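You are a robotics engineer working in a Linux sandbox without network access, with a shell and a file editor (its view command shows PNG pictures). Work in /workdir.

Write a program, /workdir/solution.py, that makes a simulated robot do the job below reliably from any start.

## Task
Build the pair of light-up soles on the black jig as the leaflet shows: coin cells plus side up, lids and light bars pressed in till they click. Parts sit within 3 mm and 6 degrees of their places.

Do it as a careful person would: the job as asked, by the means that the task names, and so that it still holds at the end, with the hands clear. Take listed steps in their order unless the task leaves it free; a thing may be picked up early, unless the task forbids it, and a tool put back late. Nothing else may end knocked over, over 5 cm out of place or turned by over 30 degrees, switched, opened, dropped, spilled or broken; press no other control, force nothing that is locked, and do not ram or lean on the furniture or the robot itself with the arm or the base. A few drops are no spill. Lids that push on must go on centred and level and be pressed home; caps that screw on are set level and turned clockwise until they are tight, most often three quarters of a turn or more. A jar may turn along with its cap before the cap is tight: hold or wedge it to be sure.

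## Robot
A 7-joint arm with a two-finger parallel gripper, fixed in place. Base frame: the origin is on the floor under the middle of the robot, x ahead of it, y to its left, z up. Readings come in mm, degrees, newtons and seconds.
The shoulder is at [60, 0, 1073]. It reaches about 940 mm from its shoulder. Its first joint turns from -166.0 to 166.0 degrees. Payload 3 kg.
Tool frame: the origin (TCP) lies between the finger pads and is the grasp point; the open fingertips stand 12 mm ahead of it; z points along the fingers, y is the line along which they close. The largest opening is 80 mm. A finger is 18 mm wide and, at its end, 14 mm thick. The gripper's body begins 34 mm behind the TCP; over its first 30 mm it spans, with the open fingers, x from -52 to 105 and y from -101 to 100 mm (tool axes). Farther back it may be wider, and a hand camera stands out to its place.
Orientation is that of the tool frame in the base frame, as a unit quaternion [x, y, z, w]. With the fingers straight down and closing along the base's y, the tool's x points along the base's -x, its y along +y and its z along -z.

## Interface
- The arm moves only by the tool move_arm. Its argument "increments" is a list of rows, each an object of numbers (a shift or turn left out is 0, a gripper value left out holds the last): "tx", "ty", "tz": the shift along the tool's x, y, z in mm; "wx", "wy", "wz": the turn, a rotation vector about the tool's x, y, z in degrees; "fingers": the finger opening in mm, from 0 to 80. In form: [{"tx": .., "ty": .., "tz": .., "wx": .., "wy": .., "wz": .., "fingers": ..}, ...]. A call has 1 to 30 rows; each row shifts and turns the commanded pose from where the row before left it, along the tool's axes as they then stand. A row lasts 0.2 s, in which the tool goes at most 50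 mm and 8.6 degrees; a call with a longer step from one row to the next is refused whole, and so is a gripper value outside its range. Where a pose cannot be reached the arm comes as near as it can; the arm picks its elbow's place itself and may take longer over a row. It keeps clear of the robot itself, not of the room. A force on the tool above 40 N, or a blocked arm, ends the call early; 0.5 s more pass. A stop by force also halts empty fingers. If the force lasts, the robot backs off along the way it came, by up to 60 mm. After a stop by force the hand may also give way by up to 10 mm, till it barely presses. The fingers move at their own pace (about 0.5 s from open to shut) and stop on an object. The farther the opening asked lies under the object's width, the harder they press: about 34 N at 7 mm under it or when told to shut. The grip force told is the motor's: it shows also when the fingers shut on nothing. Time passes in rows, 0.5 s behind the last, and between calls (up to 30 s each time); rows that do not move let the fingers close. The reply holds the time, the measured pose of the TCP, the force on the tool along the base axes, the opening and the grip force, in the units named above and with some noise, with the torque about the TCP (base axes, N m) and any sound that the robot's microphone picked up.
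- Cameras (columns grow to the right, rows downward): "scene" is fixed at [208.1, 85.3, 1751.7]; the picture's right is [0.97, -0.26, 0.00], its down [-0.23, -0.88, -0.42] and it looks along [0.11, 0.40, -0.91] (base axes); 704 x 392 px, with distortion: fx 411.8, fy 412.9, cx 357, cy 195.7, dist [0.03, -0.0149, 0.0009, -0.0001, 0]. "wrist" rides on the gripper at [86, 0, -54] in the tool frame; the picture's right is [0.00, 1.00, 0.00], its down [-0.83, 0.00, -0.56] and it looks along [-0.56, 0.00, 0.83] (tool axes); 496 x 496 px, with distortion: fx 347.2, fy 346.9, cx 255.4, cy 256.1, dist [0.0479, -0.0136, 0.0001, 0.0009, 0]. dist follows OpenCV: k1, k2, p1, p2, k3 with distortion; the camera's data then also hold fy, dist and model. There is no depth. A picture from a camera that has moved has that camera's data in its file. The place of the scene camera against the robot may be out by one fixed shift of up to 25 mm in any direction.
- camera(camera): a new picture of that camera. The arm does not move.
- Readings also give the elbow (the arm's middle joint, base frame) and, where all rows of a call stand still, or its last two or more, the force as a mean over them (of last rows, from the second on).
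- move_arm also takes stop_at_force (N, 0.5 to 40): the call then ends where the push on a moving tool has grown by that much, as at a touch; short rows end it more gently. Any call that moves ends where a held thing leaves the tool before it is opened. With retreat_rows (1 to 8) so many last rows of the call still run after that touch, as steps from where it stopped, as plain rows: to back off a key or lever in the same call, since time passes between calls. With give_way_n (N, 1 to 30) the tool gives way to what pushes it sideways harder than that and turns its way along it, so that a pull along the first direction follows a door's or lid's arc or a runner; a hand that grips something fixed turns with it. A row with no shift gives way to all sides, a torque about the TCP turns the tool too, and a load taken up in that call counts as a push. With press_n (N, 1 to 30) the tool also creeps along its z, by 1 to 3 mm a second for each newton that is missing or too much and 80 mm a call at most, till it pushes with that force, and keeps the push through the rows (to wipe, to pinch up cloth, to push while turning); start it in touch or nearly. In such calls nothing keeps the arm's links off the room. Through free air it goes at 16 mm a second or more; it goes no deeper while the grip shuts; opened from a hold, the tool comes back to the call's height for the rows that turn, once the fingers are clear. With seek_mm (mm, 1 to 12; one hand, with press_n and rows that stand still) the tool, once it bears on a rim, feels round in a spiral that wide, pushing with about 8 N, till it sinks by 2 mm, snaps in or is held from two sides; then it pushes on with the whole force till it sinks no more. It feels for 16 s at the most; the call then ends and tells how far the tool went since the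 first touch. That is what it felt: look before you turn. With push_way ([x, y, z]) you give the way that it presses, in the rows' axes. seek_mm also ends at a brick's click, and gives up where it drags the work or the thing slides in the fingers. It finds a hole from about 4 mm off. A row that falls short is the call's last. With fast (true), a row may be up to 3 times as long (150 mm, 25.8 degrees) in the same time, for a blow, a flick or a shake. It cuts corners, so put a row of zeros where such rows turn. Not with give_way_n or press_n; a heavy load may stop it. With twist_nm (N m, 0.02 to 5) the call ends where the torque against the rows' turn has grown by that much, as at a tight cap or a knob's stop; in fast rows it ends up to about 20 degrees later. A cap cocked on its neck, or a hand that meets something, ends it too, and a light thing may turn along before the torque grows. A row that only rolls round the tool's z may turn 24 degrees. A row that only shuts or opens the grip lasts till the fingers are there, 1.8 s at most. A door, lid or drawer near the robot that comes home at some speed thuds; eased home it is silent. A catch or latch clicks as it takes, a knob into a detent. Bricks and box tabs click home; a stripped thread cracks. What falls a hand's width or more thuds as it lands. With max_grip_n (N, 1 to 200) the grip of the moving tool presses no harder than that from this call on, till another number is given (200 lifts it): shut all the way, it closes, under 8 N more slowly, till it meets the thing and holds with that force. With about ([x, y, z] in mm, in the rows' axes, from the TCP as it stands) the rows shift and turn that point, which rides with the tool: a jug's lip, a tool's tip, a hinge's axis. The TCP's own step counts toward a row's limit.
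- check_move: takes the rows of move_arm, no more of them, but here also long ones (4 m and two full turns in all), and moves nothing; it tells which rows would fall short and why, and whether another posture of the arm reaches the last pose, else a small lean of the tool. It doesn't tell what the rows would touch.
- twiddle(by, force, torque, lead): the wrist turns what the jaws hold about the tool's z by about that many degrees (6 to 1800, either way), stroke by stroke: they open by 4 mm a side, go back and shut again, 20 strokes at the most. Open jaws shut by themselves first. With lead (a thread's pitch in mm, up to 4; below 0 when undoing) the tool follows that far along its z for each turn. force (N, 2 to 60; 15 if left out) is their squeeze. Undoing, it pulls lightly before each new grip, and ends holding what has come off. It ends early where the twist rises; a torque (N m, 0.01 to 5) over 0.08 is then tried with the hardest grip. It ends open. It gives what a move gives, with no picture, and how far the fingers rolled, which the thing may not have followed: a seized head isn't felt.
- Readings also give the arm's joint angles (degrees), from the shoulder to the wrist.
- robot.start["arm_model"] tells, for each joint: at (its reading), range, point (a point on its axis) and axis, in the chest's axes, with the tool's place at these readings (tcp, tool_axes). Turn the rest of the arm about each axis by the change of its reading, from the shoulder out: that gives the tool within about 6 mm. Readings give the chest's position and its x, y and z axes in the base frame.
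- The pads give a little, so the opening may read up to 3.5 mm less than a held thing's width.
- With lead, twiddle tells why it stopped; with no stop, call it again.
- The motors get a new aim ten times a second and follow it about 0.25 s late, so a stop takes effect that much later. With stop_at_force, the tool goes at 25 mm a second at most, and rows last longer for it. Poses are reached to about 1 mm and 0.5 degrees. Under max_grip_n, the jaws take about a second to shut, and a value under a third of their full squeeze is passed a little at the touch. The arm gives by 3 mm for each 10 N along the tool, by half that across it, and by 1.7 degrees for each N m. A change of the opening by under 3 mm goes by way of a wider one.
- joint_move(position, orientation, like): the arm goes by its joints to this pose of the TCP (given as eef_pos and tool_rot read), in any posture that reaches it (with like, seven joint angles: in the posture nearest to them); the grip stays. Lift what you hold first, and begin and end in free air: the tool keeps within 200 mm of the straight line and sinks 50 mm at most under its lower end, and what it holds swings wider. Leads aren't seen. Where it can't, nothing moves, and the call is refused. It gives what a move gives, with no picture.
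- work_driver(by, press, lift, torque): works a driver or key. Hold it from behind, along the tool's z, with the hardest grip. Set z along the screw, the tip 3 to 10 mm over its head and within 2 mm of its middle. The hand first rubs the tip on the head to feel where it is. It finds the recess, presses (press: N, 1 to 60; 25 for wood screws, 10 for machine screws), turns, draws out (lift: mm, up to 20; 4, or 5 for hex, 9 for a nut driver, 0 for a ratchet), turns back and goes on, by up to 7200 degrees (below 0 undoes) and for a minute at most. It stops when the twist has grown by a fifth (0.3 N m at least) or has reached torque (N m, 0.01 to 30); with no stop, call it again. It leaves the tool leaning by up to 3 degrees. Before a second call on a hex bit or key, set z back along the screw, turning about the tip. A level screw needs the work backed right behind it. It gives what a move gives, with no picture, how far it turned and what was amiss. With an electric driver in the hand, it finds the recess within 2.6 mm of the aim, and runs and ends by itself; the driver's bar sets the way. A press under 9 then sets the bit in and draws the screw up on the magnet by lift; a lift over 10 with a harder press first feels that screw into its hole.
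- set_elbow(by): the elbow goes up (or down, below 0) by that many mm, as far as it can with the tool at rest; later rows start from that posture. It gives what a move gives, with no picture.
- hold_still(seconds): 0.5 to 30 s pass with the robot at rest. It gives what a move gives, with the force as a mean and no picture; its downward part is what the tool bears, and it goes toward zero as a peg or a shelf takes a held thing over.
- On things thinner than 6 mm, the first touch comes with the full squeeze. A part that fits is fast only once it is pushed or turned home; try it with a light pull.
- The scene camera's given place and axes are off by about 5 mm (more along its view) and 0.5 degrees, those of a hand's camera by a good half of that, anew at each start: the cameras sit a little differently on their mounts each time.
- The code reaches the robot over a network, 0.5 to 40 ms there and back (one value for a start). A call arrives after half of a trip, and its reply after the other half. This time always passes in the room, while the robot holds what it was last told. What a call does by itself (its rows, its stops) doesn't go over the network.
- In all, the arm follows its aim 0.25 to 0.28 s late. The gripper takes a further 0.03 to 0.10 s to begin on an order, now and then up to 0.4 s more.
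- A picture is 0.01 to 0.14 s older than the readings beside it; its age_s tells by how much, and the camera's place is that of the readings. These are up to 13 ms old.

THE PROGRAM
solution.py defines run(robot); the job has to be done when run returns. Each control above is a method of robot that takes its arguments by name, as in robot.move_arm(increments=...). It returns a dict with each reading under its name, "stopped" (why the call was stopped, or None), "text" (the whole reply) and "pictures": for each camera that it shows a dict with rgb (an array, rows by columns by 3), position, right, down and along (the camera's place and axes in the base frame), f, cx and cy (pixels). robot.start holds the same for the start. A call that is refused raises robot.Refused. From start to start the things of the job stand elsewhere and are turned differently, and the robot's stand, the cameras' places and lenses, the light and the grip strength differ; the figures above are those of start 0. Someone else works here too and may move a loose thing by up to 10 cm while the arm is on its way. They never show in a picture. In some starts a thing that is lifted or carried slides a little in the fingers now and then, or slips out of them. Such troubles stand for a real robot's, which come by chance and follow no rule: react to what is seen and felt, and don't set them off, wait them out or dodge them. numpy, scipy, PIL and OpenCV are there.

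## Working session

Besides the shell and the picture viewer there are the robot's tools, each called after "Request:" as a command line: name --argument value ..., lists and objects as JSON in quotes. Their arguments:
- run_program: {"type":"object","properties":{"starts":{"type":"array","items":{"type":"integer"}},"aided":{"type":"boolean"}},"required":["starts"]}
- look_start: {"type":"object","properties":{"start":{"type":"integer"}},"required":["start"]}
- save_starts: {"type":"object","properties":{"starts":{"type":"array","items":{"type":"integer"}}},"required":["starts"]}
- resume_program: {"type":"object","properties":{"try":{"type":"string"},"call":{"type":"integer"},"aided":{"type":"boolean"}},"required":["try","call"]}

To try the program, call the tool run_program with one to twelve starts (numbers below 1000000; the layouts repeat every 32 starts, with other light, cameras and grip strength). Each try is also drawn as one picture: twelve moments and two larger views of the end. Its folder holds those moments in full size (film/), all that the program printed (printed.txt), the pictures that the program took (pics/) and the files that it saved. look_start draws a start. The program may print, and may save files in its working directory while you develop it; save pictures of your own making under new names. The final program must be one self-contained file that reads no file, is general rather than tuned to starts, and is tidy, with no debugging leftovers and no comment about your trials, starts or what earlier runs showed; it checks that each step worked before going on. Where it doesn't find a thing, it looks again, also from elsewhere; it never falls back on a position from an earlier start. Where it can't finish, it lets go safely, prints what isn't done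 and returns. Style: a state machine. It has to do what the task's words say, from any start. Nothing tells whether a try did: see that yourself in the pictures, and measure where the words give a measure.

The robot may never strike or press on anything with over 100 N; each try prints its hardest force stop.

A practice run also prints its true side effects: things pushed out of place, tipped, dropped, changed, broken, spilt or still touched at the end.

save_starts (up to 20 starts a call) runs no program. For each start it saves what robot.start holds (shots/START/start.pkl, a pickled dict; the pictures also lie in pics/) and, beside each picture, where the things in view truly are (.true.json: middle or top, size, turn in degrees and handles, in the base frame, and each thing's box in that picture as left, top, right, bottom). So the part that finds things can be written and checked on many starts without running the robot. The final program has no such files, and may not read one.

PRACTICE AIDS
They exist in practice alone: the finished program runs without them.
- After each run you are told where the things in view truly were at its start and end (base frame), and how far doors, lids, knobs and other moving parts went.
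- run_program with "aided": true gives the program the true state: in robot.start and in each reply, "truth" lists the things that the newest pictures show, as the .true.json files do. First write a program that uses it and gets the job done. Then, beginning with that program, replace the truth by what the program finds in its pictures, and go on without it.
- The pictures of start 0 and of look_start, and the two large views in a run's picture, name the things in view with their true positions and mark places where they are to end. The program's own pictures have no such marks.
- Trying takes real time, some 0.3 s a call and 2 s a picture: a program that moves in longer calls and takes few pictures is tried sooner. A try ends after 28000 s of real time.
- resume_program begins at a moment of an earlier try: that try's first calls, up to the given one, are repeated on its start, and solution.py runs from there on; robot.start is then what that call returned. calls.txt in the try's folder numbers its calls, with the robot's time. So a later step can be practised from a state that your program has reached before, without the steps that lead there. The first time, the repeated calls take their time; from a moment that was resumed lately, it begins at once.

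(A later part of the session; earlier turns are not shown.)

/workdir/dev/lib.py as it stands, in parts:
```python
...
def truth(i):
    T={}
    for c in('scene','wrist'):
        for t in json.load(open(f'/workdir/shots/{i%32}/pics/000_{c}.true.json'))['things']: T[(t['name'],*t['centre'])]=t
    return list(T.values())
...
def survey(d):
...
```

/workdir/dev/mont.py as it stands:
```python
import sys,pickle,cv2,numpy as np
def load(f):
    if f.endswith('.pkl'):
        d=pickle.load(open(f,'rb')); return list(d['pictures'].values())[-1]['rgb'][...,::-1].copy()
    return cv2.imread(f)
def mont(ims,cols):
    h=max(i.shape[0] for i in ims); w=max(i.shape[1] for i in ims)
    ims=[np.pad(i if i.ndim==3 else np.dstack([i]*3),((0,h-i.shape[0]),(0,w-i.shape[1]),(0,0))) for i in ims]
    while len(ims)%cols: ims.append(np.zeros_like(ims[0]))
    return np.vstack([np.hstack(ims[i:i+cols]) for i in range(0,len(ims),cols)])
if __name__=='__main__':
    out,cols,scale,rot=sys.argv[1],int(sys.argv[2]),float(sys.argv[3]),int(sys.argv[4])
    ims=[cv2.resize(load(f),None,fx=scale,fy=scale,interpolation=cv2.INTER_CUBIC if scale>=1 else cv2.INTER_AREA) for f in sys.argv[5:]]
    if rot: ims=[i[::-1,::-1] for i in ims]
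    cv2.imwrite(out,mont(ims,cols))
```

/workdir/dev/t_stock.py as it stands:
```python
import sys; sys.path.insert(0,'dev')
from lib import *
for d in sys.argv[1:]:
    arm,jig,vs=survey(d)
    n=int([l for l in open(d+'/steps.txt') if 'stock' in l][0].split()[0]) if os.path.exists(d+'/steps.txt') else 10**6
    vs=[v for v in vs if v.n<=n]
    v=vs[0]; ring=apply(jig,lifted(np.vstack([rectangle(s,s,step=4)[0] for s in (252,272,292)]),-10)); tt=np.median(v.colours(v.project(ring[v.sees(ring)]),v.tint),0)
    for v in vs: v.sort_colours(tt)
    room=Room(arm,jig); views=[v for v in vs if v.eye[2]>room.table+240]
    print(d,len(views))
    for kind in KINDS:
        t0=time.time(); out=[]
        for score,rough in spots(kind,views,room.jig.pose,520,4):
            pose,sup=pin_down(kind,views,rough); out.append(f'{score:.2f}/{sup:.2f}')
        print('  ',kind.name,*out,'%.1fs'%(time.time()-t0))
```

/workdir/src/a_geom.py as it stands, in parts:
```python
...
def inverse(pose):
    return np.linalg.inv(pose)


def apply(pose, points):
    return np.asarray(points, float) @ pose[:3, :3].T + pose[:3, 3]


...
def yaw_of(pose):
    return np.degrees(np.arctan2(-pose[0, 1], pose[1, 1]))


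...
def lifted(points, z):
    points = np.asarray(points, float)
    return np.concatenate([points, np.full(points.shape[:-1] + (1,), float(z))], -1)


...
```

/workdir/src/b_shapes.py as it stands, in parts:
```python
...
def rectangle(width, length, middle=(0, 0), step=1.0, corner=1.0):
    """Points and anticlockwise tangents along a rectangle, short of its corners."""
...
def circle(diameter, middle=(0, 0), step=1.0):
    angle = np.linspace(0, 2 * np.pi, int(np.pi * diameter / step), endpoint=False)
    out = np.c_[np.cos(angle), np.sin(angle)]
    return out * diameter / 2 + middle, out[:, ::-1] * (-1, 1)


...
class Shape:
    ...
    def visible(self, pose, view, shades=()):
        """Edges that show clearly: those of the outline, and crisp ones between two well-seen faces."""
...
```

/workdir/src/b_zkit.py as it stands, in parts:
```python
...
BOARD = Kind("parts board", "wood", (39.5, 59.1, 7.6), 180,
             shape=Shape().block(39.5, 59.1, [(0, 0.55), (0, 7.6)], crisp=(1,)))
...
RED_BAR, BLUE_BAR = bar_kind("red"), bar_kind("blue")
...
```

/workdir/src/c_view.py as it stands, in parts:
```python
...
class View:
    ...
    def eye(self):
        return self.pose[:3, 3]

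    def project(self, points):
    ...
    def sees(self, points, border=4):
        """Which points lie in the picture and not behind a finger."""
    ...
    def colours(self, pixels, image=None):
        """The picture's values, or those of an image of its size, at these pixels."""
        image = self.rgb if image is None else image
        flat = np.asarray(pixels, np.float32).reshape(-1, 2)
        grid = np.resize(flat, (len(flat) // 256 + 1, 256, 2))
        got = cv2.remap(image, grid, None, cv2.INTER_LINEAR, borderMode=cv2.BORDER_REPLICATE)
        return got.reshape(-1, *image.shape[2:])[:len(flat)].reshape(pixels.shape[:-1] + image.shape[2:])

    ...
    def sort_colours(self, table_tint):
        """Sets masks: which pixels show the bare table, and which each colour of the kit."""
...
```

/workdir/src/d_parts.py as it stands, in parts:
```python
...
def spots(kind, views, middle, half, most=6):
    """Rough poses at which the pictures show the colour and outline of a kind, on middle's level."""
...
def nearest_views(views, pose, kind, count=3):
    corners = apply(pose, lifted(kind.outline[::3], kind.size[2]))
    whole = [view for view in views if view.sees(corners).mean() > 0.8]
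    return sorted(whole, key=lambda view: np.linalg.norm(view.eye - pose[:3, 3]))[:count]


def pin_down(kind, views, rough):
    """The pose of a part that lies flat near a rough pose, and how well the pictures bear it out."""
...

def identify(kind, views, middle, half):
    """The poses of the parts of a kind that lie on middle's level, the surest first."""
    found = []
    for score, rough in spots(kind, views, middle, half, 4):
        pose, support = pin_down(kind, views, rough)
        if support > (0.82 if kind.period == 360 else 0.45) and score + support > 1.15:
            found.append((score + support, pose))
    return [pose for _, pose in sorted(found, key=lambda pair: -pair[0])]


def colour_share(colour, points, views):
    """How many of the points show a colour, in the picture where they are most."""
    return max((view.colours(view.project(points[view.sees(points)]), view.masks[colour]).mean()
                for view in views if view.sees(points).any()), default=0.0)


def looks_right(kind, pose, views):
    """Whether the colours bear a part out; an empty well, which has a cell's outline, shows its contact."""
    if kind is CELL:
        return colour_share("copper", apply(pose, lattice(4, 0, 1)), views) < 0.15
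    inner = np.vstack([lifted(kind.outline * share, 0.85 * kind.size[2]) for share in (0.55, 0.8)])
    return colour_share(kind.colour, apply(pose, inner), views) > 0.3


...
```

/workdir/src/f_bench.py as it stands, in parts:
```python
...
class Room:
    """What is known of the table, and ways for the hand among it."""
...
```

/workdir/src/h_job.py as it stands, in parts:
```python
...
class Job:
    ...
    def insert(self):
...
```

```bash
cd /workdir && cat dev/draw.py && cat > /tmp/t1.py <<'EOF'
import sys; sys.path.insert(0,'dev')
from lib import *
d='runs/014_start0'
arm,jig,vs=survey(d)
n=int([l for l in open(d+'/steps.txt') if 'stock' in l][0].split()[0])
vs=[v for v in vs if v.n<=n]
v=vs[0]; ring=apply(jig,lifted(np.vstack([rectangle(s,s,step=4)[0] for s in (252,272,292)]),-10)); tt=np.median(v.colours(v.project(ring[v.sees(ring)]),v.tint),0)
for v in vs: v.sort_colours(tt)
room=Room(arm,jig); views=[v for v in vs if v.eye[2]>room.table+240]
print([ (t['name'],t['centre'],t.get('turn')) for t in truth(0) if 'bar' in t['name']])
ims=[]
for kind in (BLUE_BAR,RED_BAR):
  for score,rough in spots(kind,views,room.jig.pose,520,2):
    pose,sup=pin_down(kind,views,rough); print(score,sup,rough[:3,3],yaw_of(rough),pose[:3,3],yaw_of(pose))
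    for v in nearest_views(views,rough,kind):
        c=v.project(apply(pose,kind.middle)).astype(int); 
        im=cv2.getRectSubPix(v.rgb.astype(np.uint8),(60,60),(float(c[0]),float(c[1])))
        m=cv2.getRectSubPix((v.masks[kind.colour]*255).astype(np.uint8),(60,60),(float(c[0]),float(c[1])))
        im=cv2.resize(im[...,::-1],None,fx=4,fy=4,interpolation=cv2.INTER_CUBIC)
        for p in v.project(apply(pose,kind.shape.points[kind.shape.visible(pose,v)])):
            q=((p-c+30)*4).astype(int); cv2.circle(im,(int(q[0]),int(q[1])),0,(0,255,0))
        ims+= [im,cv2.resize(np.dstack([m]*3),None,fx=4,fy=4)]
cv2.imwrite('pics/a.png',mont(ims,6))
EOF
python /tmp/t1.py
```

```text
import numpy as np, cv2
def overlay(L,v,items,half=55,S=4,gamma=.8,found=True,shades=()):
    ap=L['apply']; c=v.project(ap(items[0][1],items[0][0].points).mean(0)).round().astype(int)
    im=np.pad(v.rgb,((half,half),(half,half),(0,0)))
    c=np.clip(c,0,v.size-1)
    im=im[c[1]:c[1]+2*half,c[0]:c[0]+2*half]; im=cv2.resize((255*(im/255)**gamma).astype(np.uint8)[...,::-1],None,fx=S,fy=S,interpolation=cv2.INTER_CUBIC).copy()
    for sh,p in items:
        se=sh.visible(p,v,shades)
        if not se.any(): continue
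        P=ap(p,sh.points[se]); q=v.project(P)
        for a in q: cv2.circle(im,tuple(((a-c+half+.5)*S-.5).round().astype(int).tolist()),1,(255,0,255),-1)
        if found:
            e,n,st=L['find_edges'](v,P,sh.tangents[se]@p[:3,:3].T,2)
            for a in e[st>6]: cv2.circle(im,tuple(((a-c+half+.5)*S-.5).round().astype(int).tolist()),0,(255,255,0),-1)
    return im[::-1,::-1]
[('light bar', [112.0, 562.0, 746.0], None), ('light bar', [125.0, 483.0, 746.0], None), ('light bar', [431.0, 185.0, 746.0], None), ('light bar', [312.0, 190.0, 746.0], None)]
0.7946293 0.9215686274509803 [124.39 482.27 740.25] 104.93058447969246 [125.67 482.79 740.22] 100.22995818864904
0.5892416 0.5562130177514792 [146.18 958.84 740.25] 44.93058447969244 [144.83 961.87 740.25] 164.63709095424454
0.8897942 0.9725490196078431 [429.5  184.92 740.25] -45.06941552030756 [430.71 184.72 740.01] 132.5890871684685
0.65433264 0.796078431372549 [111.75 560.07 740.25] 29.93058447969245 [112.15 562.02 739.57] 36.17066989712534
```

View /workdir/pics/a.png

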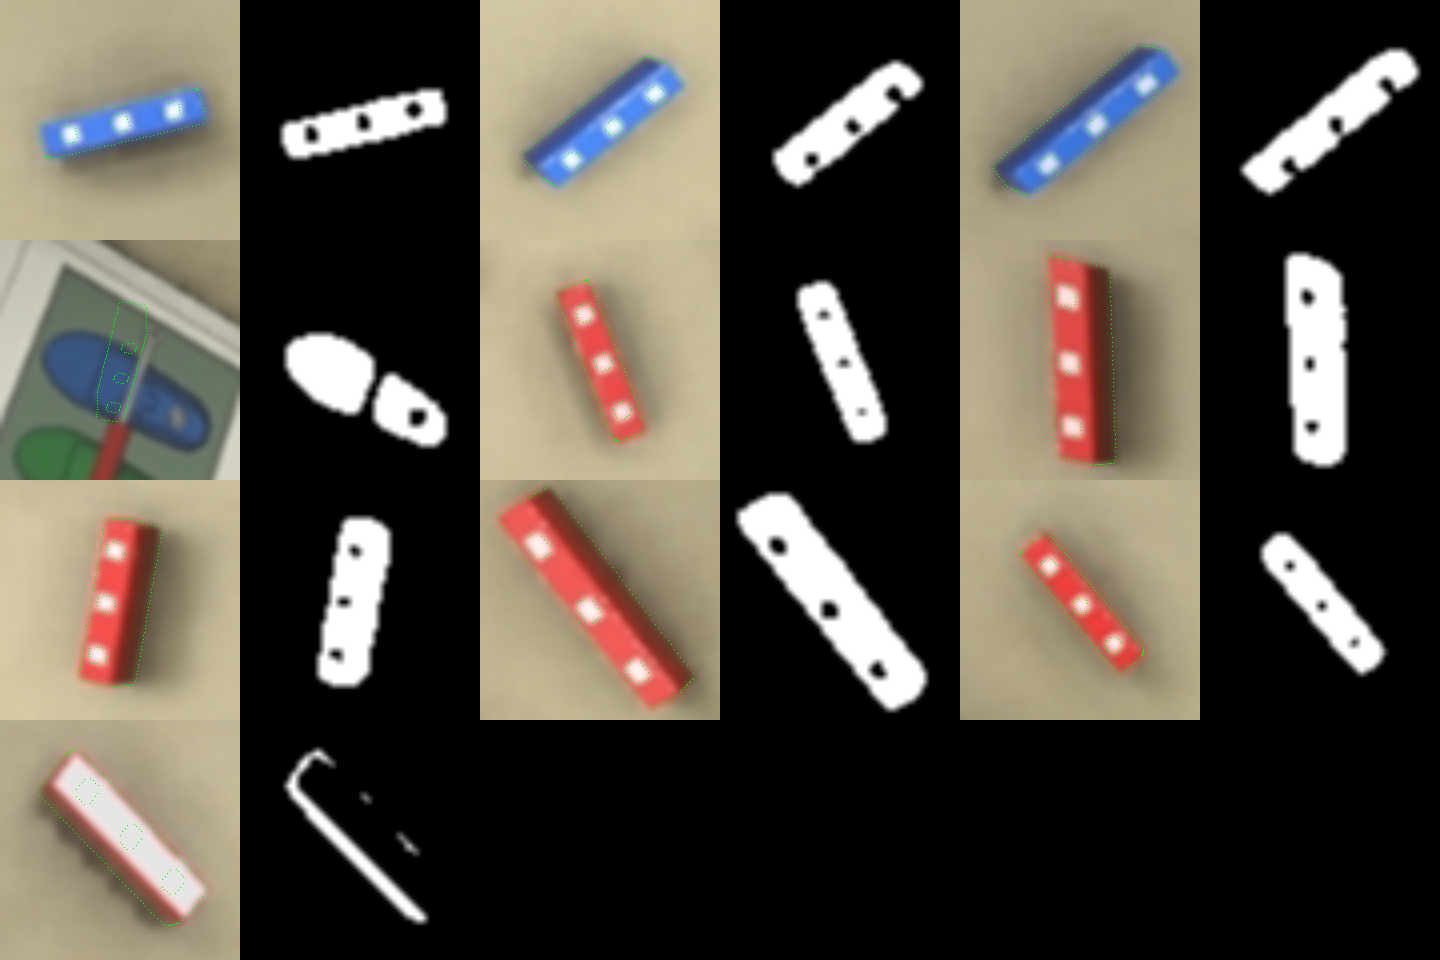

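```bash
cd /workdir && cat > /tmp/t1.py <<'EOF'
import sys; sys.path.insert(0,'dev')
from lib import *
d='runs/014_start0'
arm,jig,vs=survey(d)
n=int([l for l in open(d+'/steps.txt') if 'stock' in l][0].split()[0])
vs=[v for v in vs if v.n<=n]
P=np.array([[312,190,746.]]); print(apply(inverse(jig),P), jig[:3,3])
ims=[]
for v in vs:
    im=v.rgb.astype(np.uint8)[...,::-1].copy(); q=v.project(P)[0]
    cv2.circle(im,(int(q[0]),int(q[1])),25,(0,0,255) if v.sees(P)[0] else (255,0,0),2); cv2.putText(im,str(v.n),(5,30),0,1,(0,0,255),2)
    ims.append(cv2.resize(im,None,fx=.5,fy=.5,interpolation=cv2.INTER_AREA))
cv2.imwrite('pics/a.png',mont(ims,6))
EOF
python /tmp/t1.py; grep stock runs/014_start*/steps.txt
```

```text
[[ 141.42 -235.59   -4.25]] [378.91 456.51 750.25]
runs/014_start0/steps.txt:34 stock 16
runs/014_start34/steps.txt:34 stock 16
runs/014_start39/steps.txt:34 stock 16
runs/014_start44/steps.txt:34 stock 16
```

View /workdir/pics/a.png

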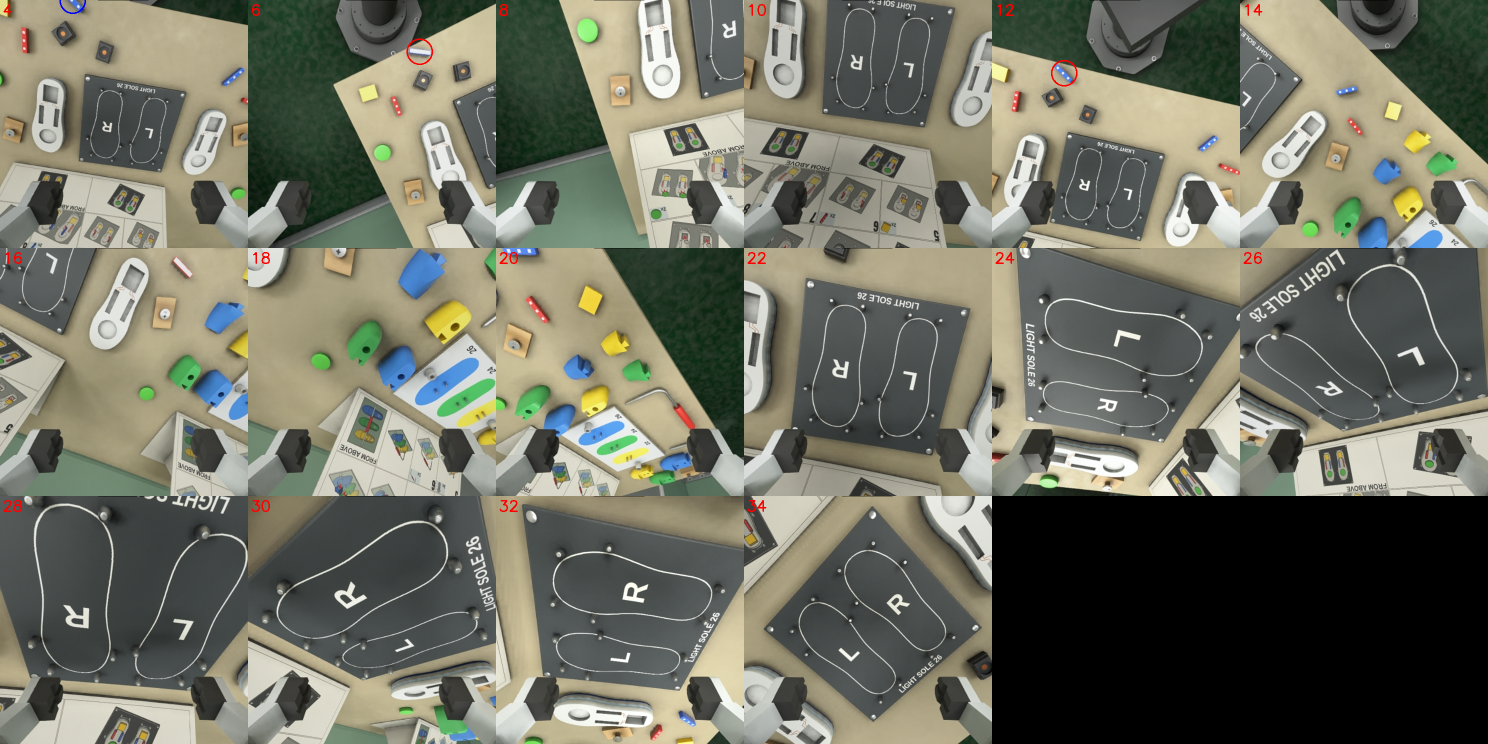

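```bash
cd /workdir && python - <<'EOF'
p='src/d_parts.py'; s=open(p).read()
old=s[s.index('def identify('):s.index('def colour_share(')]
cs=s[s.index('def colour_share('):s.index('def looks_right(')]
new='''def identify(kind, views, middle, half):
    """The poses of the parts of a kind that stand upright on the bare table, the surest first."""
    found = []
    for score, rough in spots(kind, views, middle, half, 12):
        surround = apply(rough, lifted(kind.outline * (1 + 20 / kind.size[:2]), 0))
        if colour_share("table", surround, views) > 0.45:
            pose, support = pin_down(kind, views, rough)
            if support > (0.82 if kind.period == 360 else 0.6) and score + 2 * support > 1.9:
                found.append((score + 2 * support, pose))
    return [pose for _, pose in sorted(found, key=lambda pair: -pair[0])]


'''
s=s.replace(old+cs,cs+new); open(p,'w').write(s)
p='dev/t_stock.py'; s=open(p).read()
s=s.replace('''        for score,rough in spots(kind,views,room.jig.pose,520,4):
            pose,sup=pin_down(kind,views,rough); out.append(f'{score:.2f}/{sup:.2f}')
        print('  ',kind.name,*out,'%.1fs'%(time.time()-t0))''','''        for score,rough in spots(kind,views,room.jig.pose,520,12):
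            sh=colour_share("table", apply(rough, lifted(kind.outline * (1 + 20 / kind.size[:2]), 0)), views)
            ok=any(np.hypot(*(rough[:2,3]-t['centre'][:2]))<12 and (kind.name.split()[-1] in t['name'] or (kind is BOARD and 'cell' in t['name'])) for t in T)
            if sh<.45 and not ok: continue
            pose,sup=pin_down(kind,views,rough)
            if (ok and (sup<.8 or score<.6 or sh<.7) and not (kind.period==360 and sup<.8)) or (not ok and sup>.5): out.append(f'{"T" if ok else "F"}{score:.2f}/{sup:.2f}/{sh:.2f}')
        if out: print('  ',kind.name,*out,end=';')
    print()''').replace("print(d,len(views))","print(d[5:],end=' '); T=truth(int(d.split('start')[1]))")
open(p,'w').write(s)
EOF
(python dev/t_stock.py runs/014_start* runs/012_start3[3-6] > /tmp/a.txt & python dev/t_stock.py runs/012_start3[79] runs/012_start[45]* > /tmp/b.txt; wait); cat /tmp/a.txt /tmp/b.txt; grep -h gripped runs/014_start*/steps.txt | head -40 | cut -d' ' -f3- | paste - - - -
```

```text
014_start0    red light bar T0.65/0.80/1.00;   blue light bar T0.44/0.68/1.00;
014_start34    battery lid T0.96/0.76/1.00;   blue light bar T0.70/0.78/1.00 T0.55/0.78/1.00 F0.43/0.51/0.55;
014_start39    blue light bar T0.57/0.79/1.00;   forefoot pad T0.96/0.78/1.00;
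014_start44    battery case F0.76/0.93/1.00 F0.43/0.50/0.53;   red light bar T0.98/0.72/1.00 F0.88/0.81/1.00;   blue light bar F0.79/0.90/1.00 T0.64/0.77/1.00;
012_start33 
012_start34    battery lid T0.95/0.79/1.00;   blue light bar T0.72/0.76/1.00 T0.57/0.81/1.00 F0.41/0.52/1.00;
012_start35 
012_start36    battery lid F0.33/0.52/0.88;   red light bar T0.71/0.66/1.00;
012_start37    battery lid F0.52/0.55/1.00;   blue light bar T0.72/0.77/1.00 T0.59/0.80/1.00;
012_start39    red light bar T0.69/0.62/1.00;   blue light bar T0.56/0.79/1.00 F0.36/0.52/0.62;
012_start40    battery lid F0.52/0.55/0.67;   red light bar T0.67/0.65/1.00;
012_start43    parts board T0.80/0.70/1.00;   battery lid T0.95/0.73/1.00 F0.59/0.53/0.59;   red light bar T0.94/0.66/1.00 T0.73/0.62/1.00;   blue light bar T0.80/0.65/1.00 T0.76/0.60/1.00;
012_start44    battery case F0.78/0.91/1.00;   battery lid T0.97/0.78/1.00;   red light bar T0.97/0.77/1.00 F0.87/0.92/1.00;   blue light bar F0.78/0.89/1.00;
012_start45    battery lid F0.52/0.58/0.62;   red light bar T0.82/0.77/1.00;   blue light bar T0.76/0.67/0.76;
012_start51    battery lid T0.97/0.77/0.98 F0.60/0.54/0.70;   red light bar T0.87/0.80/1.00 T0.76/0.74/1.00;   blue light bar T0.73/0.72/1.00;
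012_start55    parts board T0.81/0.64/1.00;   red light bar T0.76/0.80/1.00;   blue light bar T0.69/0.77/1.00 F0.34/0.66/0.57;   forefoot pad T0.96/0.51/1.00;
57.00 0.84 [0.6 -1.0 -1.1]	57.00 0.84 [-0.0 0.2 -0.1]	27.70 0.97 [0.0 -0.0 -0.2]	27.50 0.94 [0.3 -0.1 0.7]
18.50 0.96 [-0.5 -0.0 -0.0]	18.50 1.00 [0.2 -0.0 -0.0]	28.10 0.93 [0.0 0.1 -0.2]	28.50 0.98 [-0.5 0.0 0.1]
56.60 0.84 [-0.1 -0.8 0.1]	57.30 0.83 [0.6 0.2 -1.1]	27.80 0.94 [0.4 0.0 0.3]	27.80 0.94 [0.7 -0.0 -0.1]
18.60 0.86 [-0.8 0.5 0.4]	18.40 1.00 [-0.7 -0.2 0.1]	34.20 0.87 [0.1 0.1 -0.5]	34.00 0.97 [0.2 0.0 -0.3]
34.30 1.00 [0.2 -0.0 -0.2]	28.10 0.95 [0.7 0.0 -0.4]	57.00 0.82 [0.2 -0.7 -0.6]	57.60 0.80 [1.3 0.2 -0.3]
27.80 0.91 [-0.1 -0.0 -0.6]	27.70 0.97 [0.1 0.0 -0.1]	18.40 0.72 [-0.2 0.3 0.5]	18.40 0.98 [-0.5 -0.2 0.7]
28.10 0.93 [0.4 0.0 -0.0]	28.30 0.91 [0.7 0.1 0.1]	8.30 0.79 [-0.3 -0.1 -0.6]	7.90 0.68 [-0.1 -0.6 -0.2]
56.40 0.86 [0.2 -0.8 0.0]	57.40 0.85 [0.6 0.1 -0.3]	28.10 0.88 [0.2 -0.3 0.1]	27.80 0.90 [-0.6 -0.2 -0.6]
18.10 0.94 [-0.8 -0.2 -0.3]	18.40 0.96 [-0.2 -0.0 0.4]	27.70 0.80 [0.4 -0.1 0.5]	28.40 0.98 [0.4 0.0 -0.2]
8.10 0.82 [0.1 -0.1 -0.4]			
```

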